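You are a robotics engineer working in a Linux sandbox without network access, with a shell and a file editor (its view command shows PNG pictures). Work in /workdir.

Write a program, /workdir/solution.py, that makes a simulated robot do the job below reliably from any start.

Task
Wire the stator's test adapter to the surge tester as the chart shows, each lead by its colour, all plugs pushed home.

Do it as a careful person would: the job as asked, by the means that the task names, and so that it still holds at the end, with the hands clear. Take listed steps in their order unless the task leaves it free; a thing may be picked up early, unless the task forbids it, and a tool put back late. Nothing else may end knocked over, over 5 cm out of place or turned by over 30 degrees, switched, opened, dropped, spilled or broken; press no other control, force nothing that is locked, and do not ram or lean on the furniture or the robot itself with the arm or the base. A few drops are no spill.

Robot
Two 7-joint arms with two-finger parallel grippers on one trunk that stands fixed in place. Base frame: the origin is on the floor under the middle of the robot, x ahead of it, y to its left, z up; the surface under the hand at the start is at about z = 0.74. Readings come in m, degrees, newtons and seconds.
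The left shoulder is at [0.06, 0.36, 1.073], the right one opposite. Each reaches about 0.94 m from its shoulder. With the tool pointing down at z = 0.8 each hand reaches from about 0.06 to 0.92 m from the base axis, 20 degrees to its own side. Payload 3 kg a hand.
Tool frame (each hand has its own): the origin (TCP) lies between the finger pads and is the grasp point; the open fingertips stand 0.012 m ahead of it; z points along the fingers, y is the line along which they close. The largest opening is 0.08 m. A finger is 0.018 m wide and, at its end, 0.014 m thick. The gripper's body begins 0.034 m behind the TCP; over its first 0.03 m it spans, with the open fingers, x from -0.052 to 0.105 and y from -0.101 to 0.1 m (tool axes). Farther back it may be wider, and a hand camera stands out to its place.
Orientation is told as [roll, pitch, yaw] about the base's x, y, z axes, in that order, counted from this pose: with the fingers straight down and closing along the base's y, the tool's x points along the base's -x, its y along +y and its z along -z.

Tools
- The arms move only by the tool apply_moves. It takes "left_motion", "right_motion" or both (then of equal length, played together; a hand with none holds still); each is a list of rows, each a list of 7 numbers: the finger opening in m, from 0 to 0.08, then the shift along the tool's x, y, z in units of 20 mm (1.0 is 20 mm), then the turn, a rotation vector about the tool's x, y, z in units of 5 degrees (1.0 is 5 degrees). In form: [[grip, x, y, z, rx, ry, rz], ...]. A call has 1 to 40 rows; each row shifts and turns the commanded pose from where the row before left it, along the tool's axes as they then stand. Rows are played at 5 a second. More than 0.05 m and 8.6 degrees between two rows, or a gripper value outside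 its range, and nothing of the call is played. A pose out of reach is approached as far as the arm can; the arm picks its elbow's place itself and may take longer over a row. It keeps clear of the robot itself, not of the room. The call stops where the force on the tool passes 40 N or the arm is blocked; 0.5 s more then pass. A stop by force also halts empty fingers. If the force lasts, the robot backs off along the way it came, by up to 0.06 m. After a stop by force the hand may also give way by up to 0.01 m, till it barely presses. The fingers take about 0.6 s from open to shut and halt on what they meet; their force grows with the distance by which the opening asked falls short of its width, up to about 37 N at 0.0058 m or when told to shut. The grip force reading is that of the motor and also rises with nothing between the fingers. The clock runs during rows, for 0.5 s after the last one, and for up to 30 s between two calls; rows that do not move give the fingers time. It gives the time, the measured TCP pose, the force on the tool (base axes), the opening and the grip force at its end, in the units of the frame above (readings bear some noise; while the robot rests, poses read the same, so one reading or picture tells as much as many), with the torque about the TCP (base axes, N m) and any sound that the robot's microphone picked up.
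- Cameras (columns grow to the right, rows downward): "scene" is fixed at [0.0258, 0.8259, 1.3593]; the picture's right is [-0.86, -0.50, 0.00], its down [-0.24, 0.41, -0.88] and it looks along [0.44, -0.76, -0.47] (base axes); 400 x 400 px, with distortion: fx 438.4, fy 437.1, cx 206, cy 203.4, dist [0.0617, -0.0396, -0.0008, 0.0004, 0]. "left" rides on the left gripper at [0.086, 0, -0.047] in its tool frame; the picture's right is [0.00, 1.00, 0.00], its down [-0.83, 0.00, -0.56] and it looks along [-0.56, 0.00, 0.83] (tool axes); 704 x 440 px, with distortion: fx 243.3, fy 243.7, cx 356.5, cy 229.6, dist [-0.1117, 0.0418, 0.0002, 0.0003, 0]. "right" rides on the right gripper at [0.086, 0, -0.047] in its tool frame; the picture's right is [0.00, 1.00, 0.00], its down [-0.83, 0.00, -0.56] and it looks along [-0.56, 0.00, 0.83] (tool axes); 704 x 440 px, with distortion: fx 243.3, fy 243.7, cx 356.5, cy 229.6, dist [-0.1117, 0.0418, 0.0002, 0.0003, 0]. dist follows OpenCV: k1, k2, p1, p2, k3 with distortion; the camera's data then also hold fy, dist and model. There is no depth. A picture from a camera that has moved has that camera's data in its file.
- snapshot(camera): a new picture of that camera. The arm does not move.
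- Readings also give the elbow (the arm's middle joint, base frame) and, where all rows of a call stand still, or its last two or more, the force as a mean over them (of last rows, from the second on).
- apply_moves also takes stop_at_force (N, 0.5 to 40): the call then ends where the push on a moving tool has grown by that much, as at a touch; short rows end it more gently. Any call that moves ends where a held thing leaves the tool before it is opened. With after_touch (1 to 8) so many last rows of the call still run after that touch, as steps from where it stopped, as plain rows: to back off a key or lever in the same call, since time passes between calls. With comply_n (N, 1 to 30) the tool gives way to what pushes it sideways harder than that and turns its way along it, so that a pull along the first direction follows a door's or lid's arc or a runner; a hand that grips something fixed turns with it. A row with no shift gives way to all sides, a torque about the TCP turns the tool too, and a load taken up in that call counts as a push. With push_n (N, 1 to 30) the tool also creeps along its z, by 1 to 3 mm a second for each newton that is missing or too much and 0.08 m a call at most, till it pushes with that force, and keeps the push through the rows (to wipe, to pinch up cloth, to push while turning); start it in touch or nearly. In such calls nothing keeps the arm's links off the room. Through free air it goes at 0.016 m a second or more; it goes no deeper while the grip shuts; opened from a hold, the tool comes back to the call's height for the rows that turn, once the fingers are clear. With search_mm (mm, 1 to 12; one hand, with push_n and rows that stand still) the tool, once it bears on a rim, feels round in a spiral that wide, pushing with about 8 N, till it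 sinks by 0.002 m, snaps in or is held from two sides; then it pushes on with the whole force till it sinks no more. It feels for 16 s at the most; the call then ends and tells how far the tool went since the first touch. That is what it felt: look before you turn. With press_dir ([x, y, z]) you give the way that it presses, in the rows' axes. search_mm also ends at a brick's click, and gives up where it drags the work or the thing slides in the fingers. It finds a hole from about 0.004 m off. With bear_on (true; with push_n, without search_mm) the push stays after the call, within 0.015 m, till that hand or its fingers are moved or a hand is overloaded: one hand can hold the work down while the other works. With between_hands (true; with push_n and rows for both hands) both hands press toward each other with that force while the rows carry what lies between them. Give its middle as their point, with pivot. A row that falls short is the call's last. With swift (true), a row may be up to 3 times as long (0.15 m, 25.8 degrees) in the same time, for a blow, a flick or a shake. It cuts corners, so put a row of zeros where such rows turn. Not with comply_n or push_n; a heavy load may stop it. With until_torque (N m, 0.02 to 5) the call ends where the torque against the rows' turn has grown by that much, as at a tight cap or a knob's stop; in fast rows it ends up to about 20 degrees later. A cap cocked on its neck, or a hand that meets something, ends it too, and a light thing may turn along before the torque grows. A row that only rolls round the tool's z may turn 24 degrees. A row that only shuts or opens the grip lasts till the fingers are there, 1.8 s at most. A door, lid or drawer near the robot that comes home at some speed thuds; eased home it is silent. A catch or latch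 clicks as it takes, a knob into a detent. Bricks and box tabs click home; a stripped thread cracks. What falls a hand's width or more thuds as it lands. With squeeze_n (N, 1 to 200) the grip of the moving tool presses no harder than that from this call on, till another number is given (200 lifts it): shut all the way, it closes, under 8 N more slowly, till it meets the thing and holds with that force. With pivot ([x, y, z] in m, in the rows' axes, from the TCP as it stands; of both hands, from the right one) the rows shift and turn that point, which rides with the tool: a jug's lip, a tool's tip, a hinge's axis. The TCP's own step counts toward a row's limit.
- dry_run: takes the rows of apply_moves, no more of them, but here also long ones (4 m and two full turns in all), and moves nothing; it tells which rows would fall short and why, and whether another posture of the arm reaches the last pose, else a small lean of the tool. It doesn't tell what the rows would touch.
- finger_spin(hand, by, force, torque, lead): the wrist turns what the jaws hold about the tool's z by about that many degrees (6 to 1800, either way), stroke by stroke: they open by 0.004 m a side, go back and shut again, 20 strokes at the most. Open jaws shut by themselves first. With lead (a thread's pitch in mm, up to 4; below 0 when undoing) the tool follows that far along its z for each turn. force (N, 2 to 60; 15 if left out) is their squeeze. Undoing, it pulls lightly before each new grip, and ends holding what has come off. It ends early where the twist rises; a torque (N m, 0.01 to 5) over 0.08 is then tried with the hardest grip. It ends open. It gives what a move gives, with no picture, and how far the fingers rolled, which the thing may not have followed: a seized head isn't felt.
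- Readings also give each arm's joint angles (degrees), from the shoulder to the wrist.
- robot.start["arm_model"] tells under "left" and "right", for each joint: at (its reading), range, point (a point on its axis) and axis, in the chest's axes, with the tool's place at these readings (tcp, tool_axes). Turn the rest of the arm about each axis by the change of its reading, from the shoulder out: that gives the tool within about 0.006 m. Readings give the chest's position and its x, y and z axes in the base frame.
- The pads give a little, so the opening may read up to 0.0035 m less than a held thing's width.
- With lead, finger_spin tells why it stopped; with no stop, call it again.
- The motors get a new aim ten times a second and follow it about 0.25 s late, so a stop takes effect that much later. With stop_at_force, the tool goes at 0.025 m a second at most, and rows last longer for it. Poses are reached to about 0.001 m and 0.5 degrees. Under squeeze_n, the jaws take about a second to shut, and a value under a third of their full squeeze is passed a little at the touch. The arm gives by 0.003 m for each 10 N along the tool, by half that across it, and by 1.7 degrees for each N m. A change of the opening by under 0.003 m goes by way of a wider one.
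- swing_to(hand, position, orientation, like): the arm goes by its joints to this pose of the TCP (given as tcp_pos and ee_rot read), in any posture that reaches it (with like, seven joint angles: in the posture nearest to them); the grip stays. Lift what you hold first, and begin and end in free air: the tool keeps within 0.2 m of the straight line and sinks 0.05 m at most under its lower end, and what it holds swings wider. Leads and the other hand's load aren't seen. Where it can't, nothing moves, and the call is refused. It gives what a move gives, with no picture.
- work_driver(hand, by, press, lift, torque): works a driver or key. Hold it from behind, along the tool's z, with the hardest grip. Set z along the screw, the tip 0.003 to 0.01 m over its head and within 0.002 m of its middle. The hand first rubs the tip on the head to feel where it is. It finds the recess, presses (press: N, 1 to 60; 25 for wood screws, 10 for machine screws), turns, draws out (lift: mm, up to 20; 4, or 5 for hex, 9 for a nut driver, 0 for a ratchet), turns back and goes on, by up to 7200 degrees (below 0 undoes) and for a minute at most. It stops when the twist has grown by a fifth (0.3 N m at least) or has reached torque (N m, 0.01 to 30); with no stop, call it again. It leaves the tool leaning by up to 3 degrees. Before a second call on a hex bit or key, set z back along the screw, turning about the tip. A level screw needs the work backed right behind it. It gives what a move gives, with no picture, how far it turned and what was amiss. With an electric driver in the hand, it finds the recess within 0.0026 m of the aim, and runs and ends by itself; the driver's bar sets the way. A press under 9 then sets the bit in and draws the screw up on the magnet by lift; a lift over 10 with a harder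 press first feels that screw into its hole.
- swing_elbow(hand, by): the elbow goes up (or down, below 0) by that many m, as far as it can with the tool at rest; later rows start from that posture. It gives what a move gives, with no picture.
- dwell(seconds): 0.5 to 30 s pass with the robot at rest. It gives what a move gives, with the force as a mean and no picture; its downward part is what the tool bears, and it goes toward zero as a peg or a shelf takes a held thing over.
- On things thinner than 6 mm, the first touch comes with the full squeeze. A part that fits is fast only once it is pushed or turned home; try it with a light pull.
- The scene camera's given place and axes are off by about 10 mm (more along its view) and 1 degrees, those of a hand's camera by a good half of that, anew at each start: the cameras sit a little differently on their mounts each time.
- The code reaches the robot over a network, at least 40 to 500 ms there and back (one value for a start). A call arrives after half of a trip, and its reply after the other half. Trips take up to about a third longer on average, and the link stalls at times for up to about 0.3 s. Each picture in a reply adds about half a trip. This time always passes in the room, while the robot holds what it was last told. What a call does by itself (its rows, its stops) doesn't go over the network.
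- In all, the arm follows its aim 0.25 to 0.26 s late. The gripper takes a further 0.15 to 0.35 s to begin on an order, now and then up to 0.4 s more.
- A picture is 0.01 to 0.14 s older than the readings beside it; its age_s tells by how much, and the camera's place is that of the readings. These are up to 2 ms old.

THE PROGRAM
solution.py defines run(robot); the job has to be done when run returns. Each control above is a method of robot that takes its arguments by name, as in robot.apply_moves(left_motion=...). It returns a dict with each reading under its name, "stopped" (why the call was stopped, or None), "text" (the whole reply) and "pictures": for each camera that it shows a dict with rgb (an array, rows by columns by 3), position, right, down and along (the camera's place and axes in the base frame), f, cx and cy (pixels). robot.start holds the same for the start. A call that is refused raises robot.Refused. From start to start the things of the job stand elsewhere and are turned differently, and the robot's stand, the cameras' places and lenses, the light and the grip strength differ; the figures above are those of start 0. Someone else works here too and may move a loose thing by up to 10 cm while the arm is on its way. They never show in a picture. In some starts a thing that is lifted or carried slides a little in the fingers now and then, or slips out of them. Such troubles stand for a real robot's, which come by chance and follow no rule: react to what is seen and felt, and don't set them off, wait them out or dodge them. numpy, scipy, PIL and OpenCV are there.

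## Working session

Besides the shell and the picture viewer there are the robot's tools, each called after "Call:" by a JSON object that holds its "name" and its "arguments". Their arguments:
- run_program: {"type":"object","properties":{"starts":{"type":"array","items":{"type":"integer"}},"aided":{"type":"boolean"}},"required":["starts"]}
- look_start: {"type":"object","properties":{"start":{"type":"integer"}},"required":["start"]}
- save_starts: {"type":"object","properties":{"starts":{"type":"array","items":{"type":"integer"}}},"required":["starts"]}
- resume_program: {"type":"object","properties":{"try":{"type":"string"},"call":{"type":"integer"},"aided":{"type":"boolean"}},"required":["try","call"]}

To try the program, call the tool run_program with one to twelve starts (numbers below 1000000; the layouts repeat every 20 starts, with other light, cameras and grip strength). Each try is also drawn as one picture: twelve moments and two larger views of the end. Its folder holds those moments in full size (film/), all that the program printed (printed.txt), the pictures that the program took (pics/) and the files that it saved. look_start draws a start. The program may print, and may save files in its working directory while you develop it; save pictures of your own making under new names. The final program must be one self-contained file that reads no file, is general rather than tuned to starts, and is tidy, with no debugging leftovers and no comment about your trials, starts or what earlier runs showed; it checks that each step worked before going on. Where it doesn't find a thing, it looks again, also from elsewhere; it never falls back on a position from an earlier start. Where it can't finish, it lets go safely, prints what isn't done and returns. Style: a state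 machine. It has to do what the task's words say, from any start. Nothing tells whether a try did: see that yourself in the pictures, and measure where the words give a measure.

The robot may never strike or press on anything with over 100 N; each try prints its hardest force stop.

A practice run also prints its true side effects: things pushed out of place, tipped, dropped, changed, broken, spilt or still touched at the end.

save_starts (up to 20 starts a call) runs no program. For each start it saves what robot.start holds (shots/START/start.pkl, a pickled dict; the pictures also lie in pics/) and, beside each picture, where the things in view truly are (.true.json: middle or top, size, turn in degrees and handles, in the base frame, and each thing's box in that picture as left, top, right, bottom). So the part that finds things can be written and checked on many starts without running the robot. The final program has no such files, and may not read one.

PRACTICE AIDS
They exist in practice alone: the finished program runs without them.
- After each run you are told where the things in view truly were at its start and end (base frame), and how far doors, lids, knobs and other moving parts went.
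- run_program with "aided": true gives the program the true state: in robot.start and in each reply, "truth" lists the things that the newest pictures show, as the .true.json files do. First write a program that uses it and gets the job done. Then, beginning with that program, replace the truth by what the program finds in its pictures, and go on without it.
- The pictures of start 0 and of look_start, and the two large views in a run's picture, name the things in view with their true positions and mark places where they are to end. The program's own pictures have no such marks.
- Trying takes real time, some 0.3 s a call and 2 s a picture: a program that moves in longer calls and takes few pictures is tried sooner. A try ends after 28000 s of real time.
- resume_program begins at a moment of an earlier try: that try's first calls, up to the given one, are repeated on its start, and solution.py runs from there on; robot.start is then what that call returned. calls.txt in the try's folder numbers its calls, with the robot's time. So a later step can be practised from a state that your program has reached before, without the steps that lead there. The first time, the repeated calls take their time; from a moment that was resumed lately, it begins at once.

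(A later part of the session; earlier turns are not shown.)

Call:
{"name": "run_program", "arguments": {"starts": [5010,5111,5212,5313,5414,5515,5616,5717,5818,5919]}}

```text
start 5010: the program ran to its end; ended at 724 s after 330 calls; force stops 0; side effects: none; picture: runs/033_start5010/film.png
truly, at the start (base frame, m): red test lead middle [0.642, -0.148, 0.743]; red plug middle [0.673, 0.149, 0.746], turned 178.0 degrees; red plug middle [0.611, -0.446, 0.746], turned -86.0 degrees; yellow test lead middle [0.606, -0.005, 0.743]; yellow plug middle [0.571, 0.291, 0.746], turned -66.0 degrees; yellow plug middle [0.631, -0.3, 0.747], turned -91.0 degrees; blue test lead middle [0.505, -0.198, 0.743]; blue plug middle [0.433, 0.096, 0.746], turned -49.0 degrees; blue plug middle [0.547, -0.498, 0.746], turned 111.0 degrees; green test lead middle [0.483, -0.137, 0.742]; green plug middle [0.465, 0.218, 0.746], turned -111.0 degrees; green plug middle [0.502, -0.491, 0.746], turned 171.0 degrees
truly, at the end (base frame, m): red test lead middle [0.531, -0.052, 0.758]; red plug middle [0.672, 0.11, 0.79], turned 57.0 degrees; red plug middle [0.672, -0.175, 0.79], turned -125.0 degrees; yellow test lead middle [0.527, -0.063, 0.759]; yellow plug middle [0.672, 0.065, 0.79], turned 8.0 degrees; yellow plug middle [0.672, -0.22, 0.79], turned 29.0 degrees; blue test lead middle [0.534, -0.135, 0.759]; blue plug middle [0.672, 0.02, 0.79], turned -58.0 degrees; blue plug middle [0.672, -0.265, 0.79], turned 128.0 degrees; green test lead middle [0.535, -0.105, 0.764]; green plug middle [0.672, 0.155, 0.79], turned -64.0 degrees; green plug middle [0.672, -0.355, 0.79], turned -78.0 degrees
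All four leads are wired as the chart shows, with all eight plugs home.

start 5111: the program ran to its end; ended at 673 s after 359 calls; force stops 0; side effects: none; picture: runs/033_start5111/film.png
truly, at the start (base frame, m): red test lead middle [0.52, -0.114, 0.743]; red plug middle [0.56, 0.184, 0.746], turned -97.0 degrees; red plug middle [0.459, -0.407, 0.746], turned -130.0 degrees; yellow test lead middle [0.479, -0.049, 0.743]; yellow plug middle [0.389, 0.235, 0.746], turned 0.0 degrees; yellow plug middle [0.519, -0.339, 0.746], turned -16.0 degrees; blue test lead middle [0.367, -0.107, 0.743]; blue plug middle [0.318, 0.19, 0.746], turned 138.0 degrees; blue plug middle [0.419, -0.405, 0.746], turned -91.0 degrees; green test lead middle [0.435, -0.063, 0.743]; green plug middle [0.443, 0.292, 0.746], turned 176.0 degrees; green plug middle [0.382, -0.417, 0.746], turned 175.0 degrees; wiring chart middle [0.673, 0.405, 0.873], turned -66.0 degrees
truly, at the end (base frame, m): red test lead middle [0.433, -0.062, 0.76]; red plug middle [0.572, 0.11, 0.79], turned 63.0 degrees; red plug middle [0.572, -0.175, 0.79], turned -107.0 degrees; yellow test lead middle [0.424, -0.08, 0.761]; yellow plug middle [0.572, 0.065, 0.79], turned 49.0 degrees; yellow plug middle [0.572, -0.22, 0.79], turned 114.0 degrees; blue test lead middle [0.428, -0.108, 0.762]; blue plug middle [0.572, 0.02, 0.79], turned 73.0 degrees; blue plug middle [0.572, -0.265, 0.79], turned 124.0 degrees; green test lead middle [0.436, -0.095, 0.761]; green plug middle [0.572, 0.155, 0.79], turned 98.0 degrees; green plug middle [0.572, -0.354, 0.79], turned 147.0 degrees
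All four leads are wired as the chart shows, with all eight plugs home.

start 5212: the program ran to its end; ended at 654 s after 324 calls; force stops 0; side effects: none; picture: runs/033_start5212/film.png
truly, at the start (base frame, m): red test lead middle [0.525, -0.127, 0.743]; red plug middle [0.57, 0.172, 0.746], turned -176.0 degrees; red plug middle [0.475, -0.425, 0.746], turned -132.0 degrees; yellow test lead middle [0.426, -0.004, 0.743]; yellow plug middle [0.415, 0.301, 0.746], turned 128.0 degrees; yellow plug middle [0.426, -0.303, 0.746], turned 72.0 degrees; blue test lead middle [0.392, -0.147, 0.743]; blue plug middle [0.43, 0.153, 0.746], turned -54.0 degrees; blue plug middle [0.348, -0.446, 0.746], turned -150.0 degrees; green test lead middle [0.319, -0.084, 0.742]; green plug middle [0.346, 0.272, 0.746], turned -134.0 degrees; green plug middle [0.286, -0.439, 0.746], turned -160.0 degrees; wiring chart middle [0.745, 0.411, 0.873], turned -81.0 degrees
truly, at the end (base frame, m): red test lead middle [0.431, -0.059, 0.76]; red plug middle [0.572, 0.11, 0.79], turned 120.0 degrees; red plug middle [0.572, -0.175, 0.79], turned 142.0 degrees; yellow test lead middle [0.424, -0.086, 0.761]; yellow plug middle [0.571, 0.065, 0.79], turned -10.0 degrees; yellow plug middle [0.572, -0.22, 0.79], turned -127.0 degrees; blue test lead middle [0.426, -0.113, 0.76]; blue plug middle [0.572, 0.02, 0.79], turned 58.0 degrees; blue plug middle [0.572, -0.265, 0.79], turned 178.0 degrees; green test lead middle [0.436, -0.098, 0.764]; green plug middle [0.572, 0.155, 0.79], turned 77.0 degrees; green plug middle [0.572, -0.355, 0.79], turned -20.0 degrees
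All four leads are wired as the chart shows, with all eight plugs home.

start 5313: the program ran to its end; ended at 619 s after 280 calls; force stops 0; side effects: none; picture: runs/033_start5313/film.png
truly, at the start (base frame, m): red test lead middle [0.502, -0.169, 0.743]; red plug middle [0.511, 0.133, 0.746], turned -169.0 degrees; red plug middle [0.487, -0.47, 0.746], turned -125.0 degrees; yellow test lead middle [0.441, 0.004, 0.743]; yellow plug middle [0.428, 0.306, 0.746], turned -159.0 degrees; yellow plug middle [0.449, -0.298, 0.746], turned -113.0 degrees; blue test lead middle [0.355, -0.083, 0.743]; blue plug middle [0.386, 0.217, 0.747], turned -105.0 degrees; blue plug middle [0.344, -0.385, 0.746], turned -76.0 degrees; green test lead middle [0.387, -0.056, 0.742]; green plug middle [0.348, 0.298, 0.746], turned -93.0 degrees; green plug middle [0.418, -0.411, 0.746], turned -98.0 degrees; wiring chart middle [0.639, 0.411, 0.873], turned -75.0 degrees
truly, at the end (base frame, m): red test lead middle [0.433, -0.05, 0.758]; red plug middle [0.572, 0.11, 0.79], turned 4.0 degrees; red plug middle [0.572, -0.175, 0.79], turned 112.0 degrees; yellow test lead middle [0.426, -0.066, 0.759]; yellow plug middle [0.572, 0.065, 0.79], turned -69.0 degrees; yellow plug middle [0.572, -0.22, 0.79], turned 128.0 degrees; blue test lead middle [0.425, -0.122, 0.761]; blue plug middle [0.572, 0.02, 0.79], turned 90.0 degrees; blue plug middle [0.572, -0.265, 0.79], turned 102.0 degrees; green test lead middle [0.437, -0.096, 0.759]; green plug middle [0.572, 0.155, 0.79], turned -132.0 degrees; green plug middle [0.572, -0.355, 0.79], turned -118.0 degrees
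All four leads are wired as the chart shows, with all eight plugs home.

start 5414: the program ran to its end; ended at 770 s after 347 calls; force stops 0; side effects: none; picture: runs/033_start5414/film.png
truly, at the start (base frame, m): red test lead middle [0.579, -0.131, 0.743]; red plug middle [0.626, 0.167, 0.746], turned -176.0 degrees; red plug middle [0.527, -0.428, 0.746], turned -133.0 degrees; yellow test lead middle [0.496, 0.008, 0.743]; yellow plug middle [0.495, 0.311, 0.746], turned -162.0 degrees; yellow plug middle [0.491, -0.293, 0.746], turned -115.0 degrees; blue test lead middle [0.449, -0.095, 0.743]; blue plug middle [0.442, 0.207, 0.746], turned -38.0 degrees; blue plug middle [0.451, -0.397, 0.746], turned -142.0 degrees; green test lead middle [0.379, -0.115, 0.742]; green plug middle [0.393, 0.242, 0.746], turned -132.0 degrees; green plug middle [0.36, -0.471, 0.746], turned -158.0 degrees
truly, at the end (base frame, m): red test lead middle [0.476, -0.049, 0.76]; red plug middle [0.622, 0.11, 0.79], turned 8.0 degrees; red plug middle [0.622, -0.175, 0.79], turned 151.0 degrees; yellow test lead middle [0.477, -0.066, 0.758]; yellow plug middle [0.622, 0.065, 0.79], turned 54.0 degrees; yellow plug middle [0.622, -0.22, 0.79], turned -106.0 degrees; blue test lead middle [0.476, -0.125, 0.759]; blue plug middle [0.622, 0.02, 0.79], turned 1.0 degrees; blue plug middle [0.622, -0.265, 0.79], turned 103.0 degrees; green test lead middle [0.486, -0.102, 0.762]; green plug middle [0.622, 0.155, 0.79], turned 17.0 degrees; green plug middle [0.622, -0.355, 0.79], turned 130.0 degrees
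All four leads are wired as the chart shows, with all eight plugs home.

start 5515: the program ran to its end; ended at 710 s after 351 calls; force stops 0; side effects: none; picture: runs/033_start5515/film.png
truly, at the start (base frame, m): red test lead middle [0.502, -0.003, 0.743]; red plug middle [0.54, 0.296, 0.746], turned -174.0 degrees; red plug middle [0.459, -0.302, 0.746], turned -131.0 degrees; yellow test lead middle [0.551, -0.221, 0.743]; yellow plug middle [0.551, 0.082, 0.746], turned -162.0 degrees; yellow plug middle [0.545, -0.522, 0.746], turned -115.0 degrees; blue test lead middle [0.436, -0.122, 0.743]; blue plug middle [0.448, 0.179, 0.746], turned -42.0 degrees; blue plug middle [0.419, -0.424, 0.746], turned -146.0 degrees; green test lead middle [0.398, -0.082, 0.742]; green plug middle [0.421, 0.275, 0.746], turned -133.0 degrees; green plug middle [0.369, -0.438, 0.746], turned -160.0 degrees
truly, at the end (base frame, m): red test lead middle [0.426, -0.044, 0.76]; red plug middle [0.572, 0.11, 0.79], turned -62.0 degrees; red plug middle [0.572, -0.175, 0.79], turned -133.0 degrees; yellow test lead middle [0.462, -0.12, 0.757]; yellow plug middle [0.572, 0.065, 0.79], turned 90.0 degrees; yellow plug middle [0.572, -0.22, 0.79], turned 77.0 degrees; blue test lead middle [0.437, -0.09, 0.762]; blue plug middle [0.572, 0.02, 0.79], turned -40.0 degrees; blue plug middle [0.572, -0.265, 0.79], turned 137.0 degrees; green test lead middle [0.435, -0.094, 0.762]; green plug middle [0.572, 0.155, 0.79], turned 35.0 degrees; green plug middle [0.572, -0.355, 0.79], turned 158.0 degrees
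All four leads are wired as the chart shows, with all eight plugs home.

start 5616: the program ran to its end; ended at 679 s after 328 calls; force stops 0; side effects: none; picture: runs/033_start5616/film.png
truly, at the start (base frame, m): red test lead middle [0.54, -0.064, 0.743]; red plug middle [0.572, 0.237, 0.746], turned -173.0 degrees; red plug middle [0.504, -0.363, 0.746], turned -130.0 degrees; yellow test lead middle [0.443, 0.058, 0.743]; yellow plug middle [0.447, 0.36, 0.746], turned -162.0 degrees; yellow plug middle [0.433, -0.244, 0.746], turned -116.0 degrees; blue test lead middle [0.385, -0.076, 0.743]; blue plug middle [0.341, 0.223, 0.746], turned -31.0 degrees; blue plug middle [0.423, -0.376, 0.746], turned -135.0 degrees; green test lead middle [0.289, 0.123, 0.742]; green plug middle [0.298, -0.234, 0.746], turned -154.0 degrees; wiring chart middle [0.646, 0.498, 0.873], turned -74.0 degrees
truly, at the end (base frame, m): red test lead middle [0.425, 0.06, 0.759]; red plug middle [0.572, 0.21, 0.79], turned -77.0 degrees; red plug middle [0.572, -0.075, 0.79], turned -115.0 degrees; yellow test lead middle [0.427, 0.036, 0.76]; yellow plug middle [0.572, 0.165, 0.79], turned -4.0 degrees; yellow plug middle [0.572, -0.12, 0.79], turned -121.0 degrees; blue test lead middle [0.426, -0.024, 0.76]; blue plug middle [0.572, 0.12, 0.79], turned -53.0 degrees; blue plug middle [0.572, -0.165, 0.79], turned -174.0 degrees; green test lead middle [0.436, -0.001, 0.763]; green plug middle [0.572, 0.255, 0.79], turned -97.0 degrees; green plug middle [0.572, -0.255, 0.79], turned -146.0 degrees; wiring chart middle [0.646, 0.498, 0.873], turned -74.0 degrees
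All four leads are wired as the chart shows, with all eight plugs home.

start 5717: the program ran to its end; ended at 599 s after 311 calls; force stops 0; side effects: none; picture: runs/033_start5717/film.png
truly, at the start (base frame, m): red test lead middle [0.653, -0.189, 0.743]; red plug middle [0.669, 0.112, 0.746], turned -170.0 degrees; red plug middle [0.632, -0.491, 0.746], turned -127.0 degrees; yellow test lead middle [0.603, -0.267, 0.743]; yellow plug middle [0.62, 0.035, 0.746], turned -165.0 degrees; yellow plug middle [0.579, -0.568, 0.746], turned -119.0 degrees; blue test lead middle [0.478, -0.191, 0.743]; blue plug middle [0.467, 0.099, 0.746], turned -67.0 degrees; blue plug middle [0.483, -0.476, 0.746], turned -37.0 degrees; green test lead middle [0.475, -0.245, 0.744]; green plug middle [0.42, 0.104, 0.746], turned -94.0 degrees; green plug middle [0.533, -0.593, 0.746], turned -170.0 degrees
truly, at the end (base frame, m): red test lead middle [0.544, -0.173, 0.758]; red plug middle [0.672, 0.01, 0.79], turned -15.0 degrees; red plug middle [0.672, -0.275, 0.79], turned 98.0 degrees; yellow test lead middle [0.528, -0.186, 0.757]; yellow plug middle [0.672, -0.035, 0.79], turned -9.0 degrees; yellow plug middle [0.672, -0.32, 0.79], turned -111.0 degrees; blue test lead middle [0.531, -0.196, 0.76]; blue plug middle [0.672, -0.08, 0.79], turned 50.0 degrees; blue plug middle [0.672, -0.365, 0.79], turned -128.0 degrees; green test lead middle [0.55, -0.21, 0.762]; green plug middle [0.672, 0.055, 0.79], turned -32.0 degrees; green plug middle [0.672, -0.455, 0.79], turned 175.0 degrees
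All four leads are wired as the chart shows, with all eight plugs home.

start 5818: the program ran to its end; ended at 665 s after 302 calls; force stops 0; side effects: none; picture: runs/033_start5818/film.png
truly, at the start (base frame, m): red test lead middle [0.566, -0.117, 0.743]; red plug middle [0.563, 0.185, 0.746], turned 159.0 degrees; red plug middle [0.562, -0.419, 0.746], turned -173.0 degrees; yellow test lead middle [0.494, -0.12, 0.745]; yellow plug middle [0.428, 0.171, 0.747], turned -68.0 degrees; yellow plug middle [0.527, -0.42, 0.746], turned -18.0 degrees; blue test lead middle [0.459, 0.014, 0.743]; blue plug middle [0.488, 0.311, 0.746], turned -170.0 degrees; blue plug middle [0.425, -0.284, 0.746], turned -154.0 degrees; green test lead middle [0.487, 0.028, 0.742]; green plug middle [0.416, 0.376, 0.746], turned -82.0 degrees; green plug middle [0.548, -0.321, 0.746], turned -111.0 degrees; wiring chart middle [0.703, 0.462, 0.873], turned -74.0 degrees
truly, at the end (base frame, m): red test lead middle [0.561, -0.039, 0.762]; red plug middle [0.622, 0.16, 0.79], turned -69.0 degrees; red plug middle [0.622, -0.125, 0.79], turned 7.0 degrees; yellow test lead middle [0.476, -0.038, 0.76]; yellow plug middle [0.622, 0.115, 0.79], turned -7.0 degrees; yellow plug middle [0.622, -0.17, 0.79], turned 170.0 degrees; blue test lead middle [0.476, -0.058, 0.763]; blue plug middle [0.622, 0.07, 0.79], turned 48.0 degrees; blue plug middle [0.622, -0.215, 0.79], turned 123.0 degrees; green test lead middle [0.489, -0.05, 0.757]; green plug middle [0.622, 0.205, 0.79], turned 123.0 degrees; green plug middle [0.622, -0.305, 0.79], turned -152.0 degrees
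All four leads are wired as the chart shows, with all eight plugs home.

start 5919: the program ran to its end; ended at 798 s after 361 calls; force stops 0; side effects: none; picture: runs/033_start5919/film.png
truly, at the start (base frame, m): red test lead middle [0.559, -0.169, 0.743]; red plug middle [0.536, 0.131, 0.746], turned 131.0 degrees; red plug middle [0.58, -0.471, 0.746], turned 62.0 degrees; yellow test lead middle [0.497, -0.06, 0.743]; yellow plug middle [0.452, 0.238, 0.746], turned -153.0 degrees; yellow plug middle [0.536, -0.36, 0.746], turned -107.0 degrees; blue test lead middle [0.34, -0.164, 0.744]; blue plug middle [0.36, 0.134, 0.746], turned -10.0 degrees; blue plug middle [0.339, -0.463, 0.746], turned 164.0 degrees; green test lead middle [0.359, -0.088, 0.742]; green plug middle [0.416, 0.264, 0.746], turned 78.0 degrees; green plug middle [0.303, -0.438, 0.746], turned -146.0 degrees; wiring chart middle [0.747, 0.394, 0.873], turned -83.0 degrees
truly, at the end (base frame, m): red test lead middle [0.425, -0.046, 0.759]; red plug middle [0.572, 0.11, 0.79], turned 4.0 degrees; red plug middle [0.572, -0.175, 0.79], turned 149.0 degrees; yellow test lead middle [0.428, -0.094, 0.759]; yellow plug middle [0.572, 0.065, 0.79], turned 4.0 degrees; yellow plug middle [0.572, -0.22, 0.79], turned 128.0 degrees; blue test lead middle [0.426, -0.127, 0.759]; blue plug middle [0.572, 0.02, 0.79], turned -11.0 degrees; blue plug middle [0.572, -0.265, 0.79], turned 166.0 degrees; green test lead middle [0.436, -0.097, 0.762]; green plug middle [0.572, 0.155, 0.79], turned -65.0 degrees; green plug middle [0.572, -0.355, 0.79], turned -41.0 degrees
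All four leads are wired as the chart shows, with all eight plugs home.
```

View /workdir/runs/033_start5818/film.png

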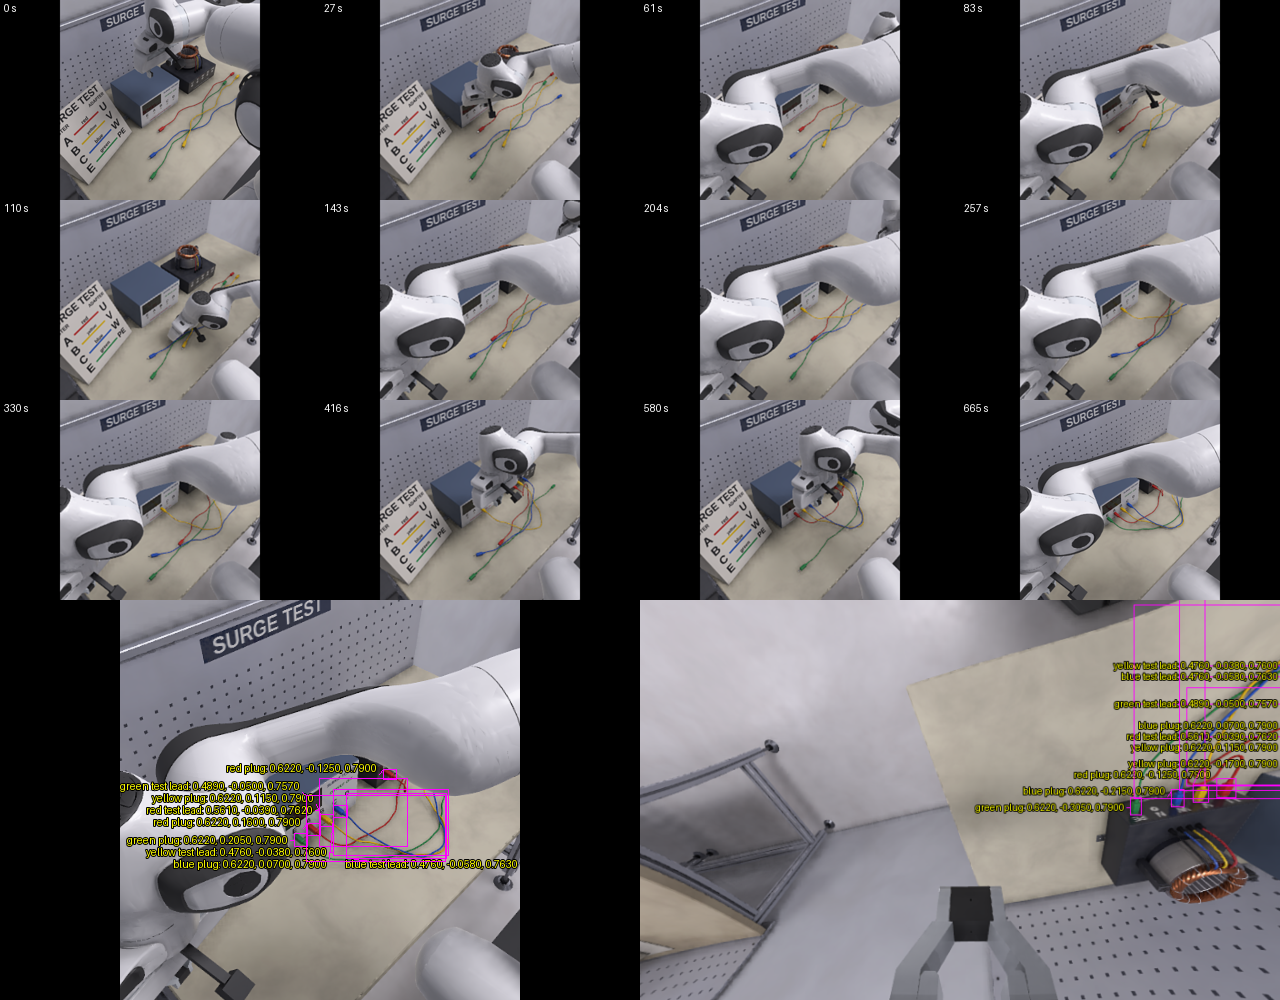

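Call:
{"name": "run_program", "arguments": {"starts": [6000,6101,6202,6303,6404,6505,6606,6707,6808,6909]}}

```text
start 6000: the program ran to its end; ended at 560 s after 271 calls; force stops 0; side effects: none; picture: runs/034_start6000/film.png
truly, at the start (base frame, m): red test lead middle [0.443, -0.015, 0.742]; red plug middle [0.412, 0.285, 0.746], turned 58.0 degrees; red plug middle [0.496, -0.313, 0.746], turned 99.0 degrees; yellow test lead middle [0.488, -0.087, 0.743]; yellow plug middle [0.423, 0.208, 0.746], turned 157.0 degrees; yellow plug middle [0.547, -0.383, 0.746], turned -103.0 degrees; blue test lead middle [0.347, -0.075, 0.743]; blue plug middle [0.326, 0.227, 0.746], turned -36.0 degrees; blue plug middle [0.362, -0.376, 0.746], turned -139.0 degrees; green test lead middle [0.433, -0.217, 0.742]; green plug middle [0.375, 0.135, 0.746], turned -116.0 degrees; green plug middle [0.486, -0.57, 0.746], turned -146.0 degrees; wiring chart middle [0.616, 0.378, 0.873], turned -86.0 degrees
truly, at the end (base frame, m): red test lead middle [0.431, -0.041, 0.762]; red plug middle [0.572, 0.11, 0.79], turned 1.0 degrees; red plug middle [0.572, -0.175, 0.79], turned 153.0 degrees; yellow test lead middle [0.427, -0.073, 0.758]; yellow plug middle [0.572, 0.065, 0.79], turned -75.0 degrees; yellow plug middle [0.572, -0.22, 0.79], turned -180.0 degrees; blue test lead middle [0.428, -0.107, 0.762]; blue plug middle [0.572, 0.02, 0.79], turned -58.0 degrees; blue plug middle [0.572, -0.265, 0.79], turned -109.0 degrees; green test lead middle [0.442, -0.111, 0.759]; green plug middle [0.572, 0.155, 0.79], turned -79.0 degrees; green plug middle [0.572, -0.355, 0.79], turned 179.0 degrees
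All four leads are wired as the chart shows, with all eight plugs home.

start 6101: the program ran to its end; ended at 791 s after 391 calls; force stops 0; side effects: none; picture: runs/034_start6101/film.png
truly, at the start (base frame, m): red test lead middle [0.62, -0.121, 0.743]; red plug middle [0.623, 0.183, 0.746], turned 101.0 degrees; red plug middle [0.661, -0.42, 0.746], turned 151.0 degrees; yellow test lead middle [0.537, 0.011, 0.743]; yellow plug middle [0.531, 0.314, 0.746], turned 119.0 degrees; yellow plug middle [0.575, -0.289, 0.746], turned 88.0 degrees; blue test lead middle [0.547, -0.098, 0.743]; blue plug middle [0.544, 0.204, 0.746], turned -43.0 degrees; blue plug middle [0.545, -0.4, 0.746], turned -143.0 degrees; green test lead middle [0.473, -0.009, 0.742]; green plug middle [0.498, 0.347, 0.746], turned -133.0 degrees; green plug middle [0.443, -0.365, 0.746], turned -160.0 degrees; wiring chart middle [0.786, 0.416, 0.873], turned -93.0 degrees
truly, at the end (base frame, m): red test lead middle [0.485, -0.003, 0.758]; red plug middle [0.622, 0.16, 0.79], turned -51.0 degrees; red plug middle [0.622, -0.125, 0.79], turned 155.0 degrees; yellow test lead middle [0.472, -0.029, 0.761]; yellow plug middle [0.622, 0.115, 0.79], turned 47.0 degrees; yellow plug middle [0.622, -0.17, 0.79], turned -136.0 degrees; blue test lead middle [0.48, -0.052, 0.76]; blue plug middle [0.622, 0.07, 0.79], turned 18.0 degrees; blue plug middle [0.622, -0.215, 0.79], turned -145.0 degrees; green test lead middle [0.486, -0.047, 0.759]; green plug middle [0.622, 0.205, 0.79], turned 109.0 degrees; green plug middle [0.622, -0.305, 0.79], turned 151.0 degrees
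All four leads are wired as the chart shows, with all eight plugs home.

start 6202: the program ran to its end; ended at 676 s after 320 calls; force stops 0; side effects: none; picture: runs/034_start6202/film.png
truly, at the start (base frame, m): red test lead middle [0.561, -0.13, 0.743]; red plug middle [0.557, 0.172, 0.746], turned 3.0 degrees; red plug middle [0.559, -0.432, 0.746], turned 0.0 degrees; yellow test lead middle [0.608, -0.306, 0.743]; yellow plug middle [0.544, -0.011, 0.747], turned -77.0 degrees; yellow plug middle [0.666, -0.602, 0.746], turned 172.0 degrees; blue test lead middle [0.508, -0.264, 0.743]; blue plug middle [0.467, 0.035, 0.746], turned -32.0 degrees; blue plug middle [0.543, -0.564, 0.746], turned -136.0 degrees; green test lead middle [0.423, -0.3, 0.742]; green plug middle [0.376, 0.054, 0.746], turned -122.0 degrees; green plug middle [0.464, -0.654, 0.746], turned -149.0 degrees; wiring chart middle [0.707, 0.303, 0.873], turned -85.0 degrees
truly, at the end (base frame, m): red test lead middle [0.53, -0.122, 0.757]; red plug middle [0.672, 0.01, 0.79], turned 64.0 degrees; red plug middle [0.672, -0.275, 0.79], turned -166.0 degrees; yellow test lead middle [0.611, -0.156, 0.765]; yellow plug middle [0.672, -0.035, 0.79], turned -69.0 degrees; yellow plug middle [0.672, -0.32, 0.79], turned 154.0 degrees; blue test lead middle [0.526, -0.224, 0.759]; blue plug middle [0.672, -0.08, 0.79], turned 65.0 degrees; blue plug middle [0.672, -0.365, 0.79], turned -156.0 degrees; green test lead middle [0.536, -0.202, 0.761]; green plug middle [0.672, 0.055, 0.79], turned 34.0 degrees; green plug middle [0.672, -0.455, 0.789], turned -179.0 degrees
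All four leads are wired as the chart shows, with all eight plugs home.

start 6303: the program ran to its end; ended at 657 s after 344 calls; force stops 0; side effects: none; picture: runs/034_start6303/film.png
truly, at the start (base frame, m): red test lead middle [0.58, -0.095, 0.743]; red plug middle [0.542, 0.205, 0.746], turned -160.0 degrees; red plug middle [0.613, -0.395, 0.746], turned -116.0 degrees; yellow test lead middle [0.512, -0.086, 0.743]; yellow plug middle [0.423, 0.19, 0.746], turned -124.0 degrees; yellow plug middle [0.562, -0.379, 0.746], turned -105.0 degrees; blue test lead middle [0.397, -0.042, 0.743]; blue plug middle [0.398, 0.26, 0.746], turned -17.0 degrees; blue plug middle [0.391, -0.344, 0.746], turned -166.0 degrees; green test lead middle [0.481, -0.044, 0.743]; green plug middle [0.437, 0.309, 0.746], turned 34.0 degrees; green plug middle [0.508, -0.401, 0.746], turned 146.0 degrees; wiring chart middle [0.693, 0.42, 0.873], turned -73.0 degrees
truly, at the end (base frame, m): red test lead middle [0.487, -0.017, 0.759]; red plug middle [0.622, 0.16, 0.79], turned -9.0 degrees; red plug middle [0.622, -0.125, 0.79], turned 152.0 degrees; yellow test lead middle [0.485, -0.048, 0.76]; yellow plug middle [0.622, 0.115, 0.79], turned 53.0 degrees; yellow plug middle [0.622, -0.17, 0.79], turned 115.0 degrees; blue test lead middle [0.475, -0.072, 0.762]; blue plug middle [0.622, 0.07, 0.79], turned -23.0 degrees; blue plug middle [0.622, -0.215, 0.79], turned 92.0 degrees; green test lead middle [0.488, -0.046, 0.76]; green plug middle [0.622, 0.205, 0.79], turned -56.0 degrees; green plug middle [0.622, -0.305, 0.79], turned -166.0 degrees
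All four leads are wired as the chart shows, with all eight plugs home.

start 6404: the program ran to its end; ended at 639 s after 306 calls; force stops 0; side effects: none; picture: runs/034_start6404/film.png
truly, at the start (base frame, m): red test lead middle [0.501, -0.252, 0.743]; red plug middle [0.471, 0.047, 0.746], turned -32.0 degrees; red plug middle [0.524, -0.551, 0.746], turned -13.0 degrees; yellow test lead middle [0.509, -0.304, 0.743]; yellow plug middle [0.526, -0.003, 0.746], turned 135.0 degrees; yellow plug middle [0.487, -0.605, 0.746], turned -147.0 degrees; blue test lead middle [0.425, -0.228, 0.743]; blue plug middle [0.371, 0.071, 0.746], turned 171.0 degrees; blue plug middle [0.479, -0.525, 0.746], turned 171.0 degrees; green test lead middle [0.412, -0.229, 0.742]; green plug middle [0.439, 0.124, 0.746], turned -79.0 degrees; green plug middle [0.375, -0.583, 0.746], turned -139.0 degrees
truly, at the end (base frame, m): red test lead middle [0.436, -0.165, 0.76]; red plug middle [0.572, 0.01, 0.79], turned -126.0 degrees; red plug middle [0.572, -0.275, 0.79], turned 65.0 degrees; yellow test lead middle [0.434, -0.186, 0.761]; yellow plug middle [0.572, -0.035, 0.79], turned 5.0 degrees; yellow plug middle [0.572, -0.32, 0.79], turned 85.0 degrees; blue test lead middle [0.43, -0.205, 0.76]; blue plug middle [0.572, -0.08, 0.79], turned -47.0 degrees; blue plug middle [0.572, -0.365, 0.79], turned -116.0 degrees; green test lead middle [0.434, -0.196, 0.765]; green plug middle [0.572, 0.055, 0.79], turned 84.0 degrees; green plug middle [0.572, -0.455, 0.79], turned -95.0 degrees
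All four leads are wired as the chart shows, with all eight plugs home.

start 6505: the program ran to its end; ended at 773 s after 344 calls; force stops 0; side effects: none; picture: runs/034_start6505/film.png
truly, at the start (base frame, m): red test lead middle [0.539, -0.135, 0.743]; red plug middle [0.551, 0.165, 0.746], turned 116.0 degrees; red plug middle [0.515, -0.438, 0.746], turned 59.0 degrees; yellow test lead middle [0.511, 0.028, 0.743]; yellow plug middle [0.471, 0.327, 0.746], turned -154.0 degrees; yellow plug middle [0.545, -0.272, 0.746], turned -109.0 degrees; blue test lead middle [0.404, 0.025, 0.743]; blue plug middle [0.403, 0.327, 0.746], turned -40.0 degrees; blue plug middle [0.399, -0.276, 0.746], turned -143.0 degrees; green test lead middle [0.318, -0.075, 0.742]; green plug middle [0.365, 0.279, 0.746], turned -137.0 degrees; green plug middle [0.267, -0.429, 0.746], turned -164.0 degrees
truly, at the end (base frame, m): red test lead middle [0.427, -0.054, 0.761]; red plug middle [0.572, 0.11, 0.79], turned -1.0 degrees; red plug middle [0.572, -0.175, 0.79], turned 108.0 degrees; yellow test lead middle [0.426, -0.073, 0.758]; yellow plug middle [0.572, 0.065, 0.79], turned 81.0 degrees; yellow plug middle [0.572, -0.22, 0.79], turned 125.0 degrees; blue test lead middle [0.43, -0.105, 0.759]; blue plug middle [0.572, 0.02, 0.79], turned -64.0 degrees; blue plug middle [0.572, -0.265, 0.79], turned -155.0 degrees; green test lead middle [0.436, -0.1, 0.764]; green plug middle [0.572, 0.155, 0.79], turned -74.0 degrees; green plug middle [0.572, -0.355, 0.79], turned -179.0 degrees
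All four leads are wired as the chart shows, with all eight plugs home.

start 6606: the program ran to its end; ended at 675 s after 321 calls; force stops 0; side effects: none; picture: runs/034_start6606/film.png
truly, at the start (base frame, m): red test lead middle [0.477, 0.0, 0.743]; red plug middle [0.469, 0.302, 0.746], turned -165.0 degrees; red plug middle [0.479, -0.302, 0.746], turned -122.0 degrees; yellow test lead middle [0.337, 0.034, 0.743]; yellow plug middle [0.38, 0.324, 0.746], turned -169.0 degrees; yellow plug middle [0.279, -0.245, 0.746], turned -103.0 degrees; blue test lead middle [0.439, -0.095, 0.743]; blue plug middle [0.431, 0.207, 0.746], turned -38.0 degrees; blue plug middle [0.443, -0.397, 0.746], turned -142.0 degrees; green test lead middle [0.309, -0.149, 0.743]; green plug middle [0.3, 0.203, 0.746], turned -113.0 degrees; green plug middle [0.324, -0.501, 0.746], turned -142.0 degrees; wiring chart middle [0.627, 0.387, 0.873], turned -78.0 degrees
truly, at the end (base frame, m): red test lead middle [0.426, -0.034, 0.758]; red plug middle [0.572, 0.11, 0.79], turned 11.0 degrees; red plug middle [0.572, -0.175, 0.79], turned -113.0 degrees; yellow test lead middle [0.424, -0.074, 0.761]; yellow plug middle [0.572, 0.065, 0.79], turned 15.0 degrees; yellow plug middle [0.572, -0.22, 0.79], turned -149.0 degrees; blue test lead middle [0.436, -0.096, 0.761]; blue plug middle [0.572, 0.02, 0.79], turned -17.0 degrees; blue plug middle [0.572, -0.265, 0.79], turned 144.0 degrees; green test lead middle [0.438, -0.104, 0.761]; green plug middle [0.572, 0.155, 0.79], turned -68.0 degrees; green plug middle [0.572, -0.355, 0.79], turned -138.0 degrees
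All four leads are wired as the chart shows, with all eight plugs home.

start 6707: the program ran to its end; ended at 587 s after 274 calls; force stops 0; side effects: none; picture: runs/034_start6707/film.png
truly, at the start (base frame, m): red test lead middle [0.499, -0.063, 0.743]; red plug middle [0.467, 0.237, 0.746], turned -147.0 degrees; red plug middle [0.527, -0.364, 0.746], turned -108.0 degrees; yellow test lead middle [0.444, -0.155, 0.744]; yellow plug middle [0.441, 0.146, 0.746], turned -1.0 degrees; yellow plug middle [0.462, -0.455, 0.746], turned -157.0 degrees; blue test lead middle [0.471, -0.219, 0.743]; blue plug middle [0.404, 0.072, 0.746], turned -41.0 degrees; blue plug middle [0.538, -0.511, 0.746], turned 16.0 degrees; green test lead middle [0.363, -0.186, 0.742]; green plug middle [0.373, 0.171, 0.746], turned -131.0 degrees; green plug middle [0.348, -0.543, 0.746], turned -158.0 degrees
truly, at the end (base frame, m): red test lead middle [0.476, -0.081, 0.758]; red plug middle [0.622, 0.06, 0.79], turned 48.0 degrees; red plug middle [0.622, -0.225, 0.79], turned 179.0 degrees; yellow test lead middle [0.482, -0.144, 0.759]; yellow plug middle [0.622, 0.015, 0.79], turned -33.0 degrees; yellow plug middle [0.622, -0.27, 0.79], turned 116.0 degrees; blue test lead middle [0.476, -0.177, 0.761]; blue plug middle [0.622, -0.03, 0.79], turned -175.0 degrees; blue plug middle [0.622, -0.315, 0.79], turned -150.0 degrees; green test lead middle [0.484, -0.15, 0.764]; green plug middle [0.622, 0.105, 0.79], turned 12.0 degrees; green plug middle [0.622, -0.405, 0.79], turned 141.0 degrees
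All four leads are wired as the chart shows, with all eight plugs home.

start 6808: the program ran to its end; ended at 629 s after 326 calls; force stops 0; side effects: none; picture: runs/034_start6808/film.png
truly, at the start (base frame, m): red test lead middle [0.576, -0.063, 0.743]; red plug middle [0.581, 0.239, 0.746], turned -168.0 degrees; red plug middle [0.566, -0.365, 0.746], turned -125.0 degrees; yellow test lead middle [0.447, -0.039, 0.743]; yellow plug middle [0.449, 0.263, 0.746], turned -162.0 degrees; yellow plug middle [0.44, -0.341, 0.746], turned -116.0 degrees; blue test lead middle [0.491, -0.213, 0.743]; blue plug middle [0.494, 0.089, 0.746], turned -40.0 degrees; blue plug middle [0.483, -0.515, 0.746], turned -144.0 degrees; green test lead middle [0.354, -0.166, 0.742]; green plug middle [0.352, 0.191, 0.746], turned -129.0 degrees; green plug middle [0.351, -0.523, 0.746], turned -156.0 degrees; wiring chart middle [0.795, 0.341, 0.873], turned -72.0 degrees
truly, at the end (base frame, m): red test lead middle [0.489, -0.119, 0.761]; red plug middle [0.622, 0.06, 0.79], turned 45.0 degrees; red plug middle [0.622, -0.225, 0.79], turned -151.0 degrees; yellow test lead middle [0.477, -0.139, 0.761]; yellow plug middle [0.622, 0.015, 0.79], turned 13.0 degrees; yellow plug middle [0.622, -0.27, 0.79], turned -135.0 degrees; blue test lead middle [0.477, -0.17, 0.758]; blue plug middle [0.622, -0.03, 0.79], turned 0.0 degrees; blue plug middle [0.622, -0.315, 0.79], turned -127.0 degrees; green test lead middle [0.485, -0.151, 0.76]; green plug middle [0.622, 0.105, 0.79], turned -25.0 degrees; green plug middle [0.622, -0.405, 0.789], turned -173.0 degrees
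All four leads are wired as the chart shows, with all eight plugs home.

start 6909: the program ran to its end; ended at 554 s after 292 calls; force stops 0; side effects: none; picture: runs/034_start6909/film.png
truly, at the start (base frame, m): red test lead middle [0.491, -0.12, 0.743]; red plug middle [0.495, 0.182, 0.746], turned -168.0 degrees; red plug middle [0.482, -0.422, 0.746], turned -124.0 degrees; yellow test lead middle [0.43, -0.045, 0.743]; yellow plug middle [0.42, 0.256, 0.746], turned -160.0 degrees; yellow plug middle [0.434, -0.347, 0.746], turned -114.0 degrees; blue test lead middle [0.35, -0.06, 0.743]; blue plug middle [0.348, 0.242, 0.746], turned -47.0 degrees; blue plug middle [0.337, -0.361, 0.746], turned -115.0 degrees; green test lead middle [0.341, -0.158, 0.742]; green plug middle [0.283, 0.192, 0.746], turned -52.0 degrees; green plug middle [0.388, -0.506, 0.746], turned -104.0 degrees; wiring chart middle [0.638, 0.415, 0.873], turned -76.0 degrees
truly, at the end (base frame, m): red test lead middle [0.427, -0.043, 0.759]; red plug middle [0.572, 0.11, 0.79], turned -55.0 degrees; red plug middle [0.572, -0.175, 0.79], turned 143.0 degrees; yellow test lead middle [0.425, -0.066, 0.761]; yellow plug middle [0.572, 0.065, 0.79], turned 80.0 degrees; yellow plug middle [0.572, -0.22, 0.79], turned -115.0 degrees; blue test lead middle [0.426, -0.129, 0.76]; blue plug middle [0.572, 0.02, 0.79], turned -77.0 degrees; blue plug middle [0.572, -0.265, 0.79], turned -114.0 degrees; green test lead middle [0.436, -0.1, 0.764]; green plug middle [0.572, 0.155, 0.79], turned -8.0 degrees; green plug middle [0.572, -0.355, 0.79], turned -143.0 degrees
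All four leads are wired as the chart shows, with all eight plugs home.
```

```bash
cd /workdir && cmp solution.py runs/034_start6909/solution.py && cmp solution.py runs/033_start5010/solution.py && echo same && cat runs/03[34]_start*/printed.txt | sort | uniq -c
```

```text
same
     20 All four leads are wired as the chart shows, with all eight plugs home.
```

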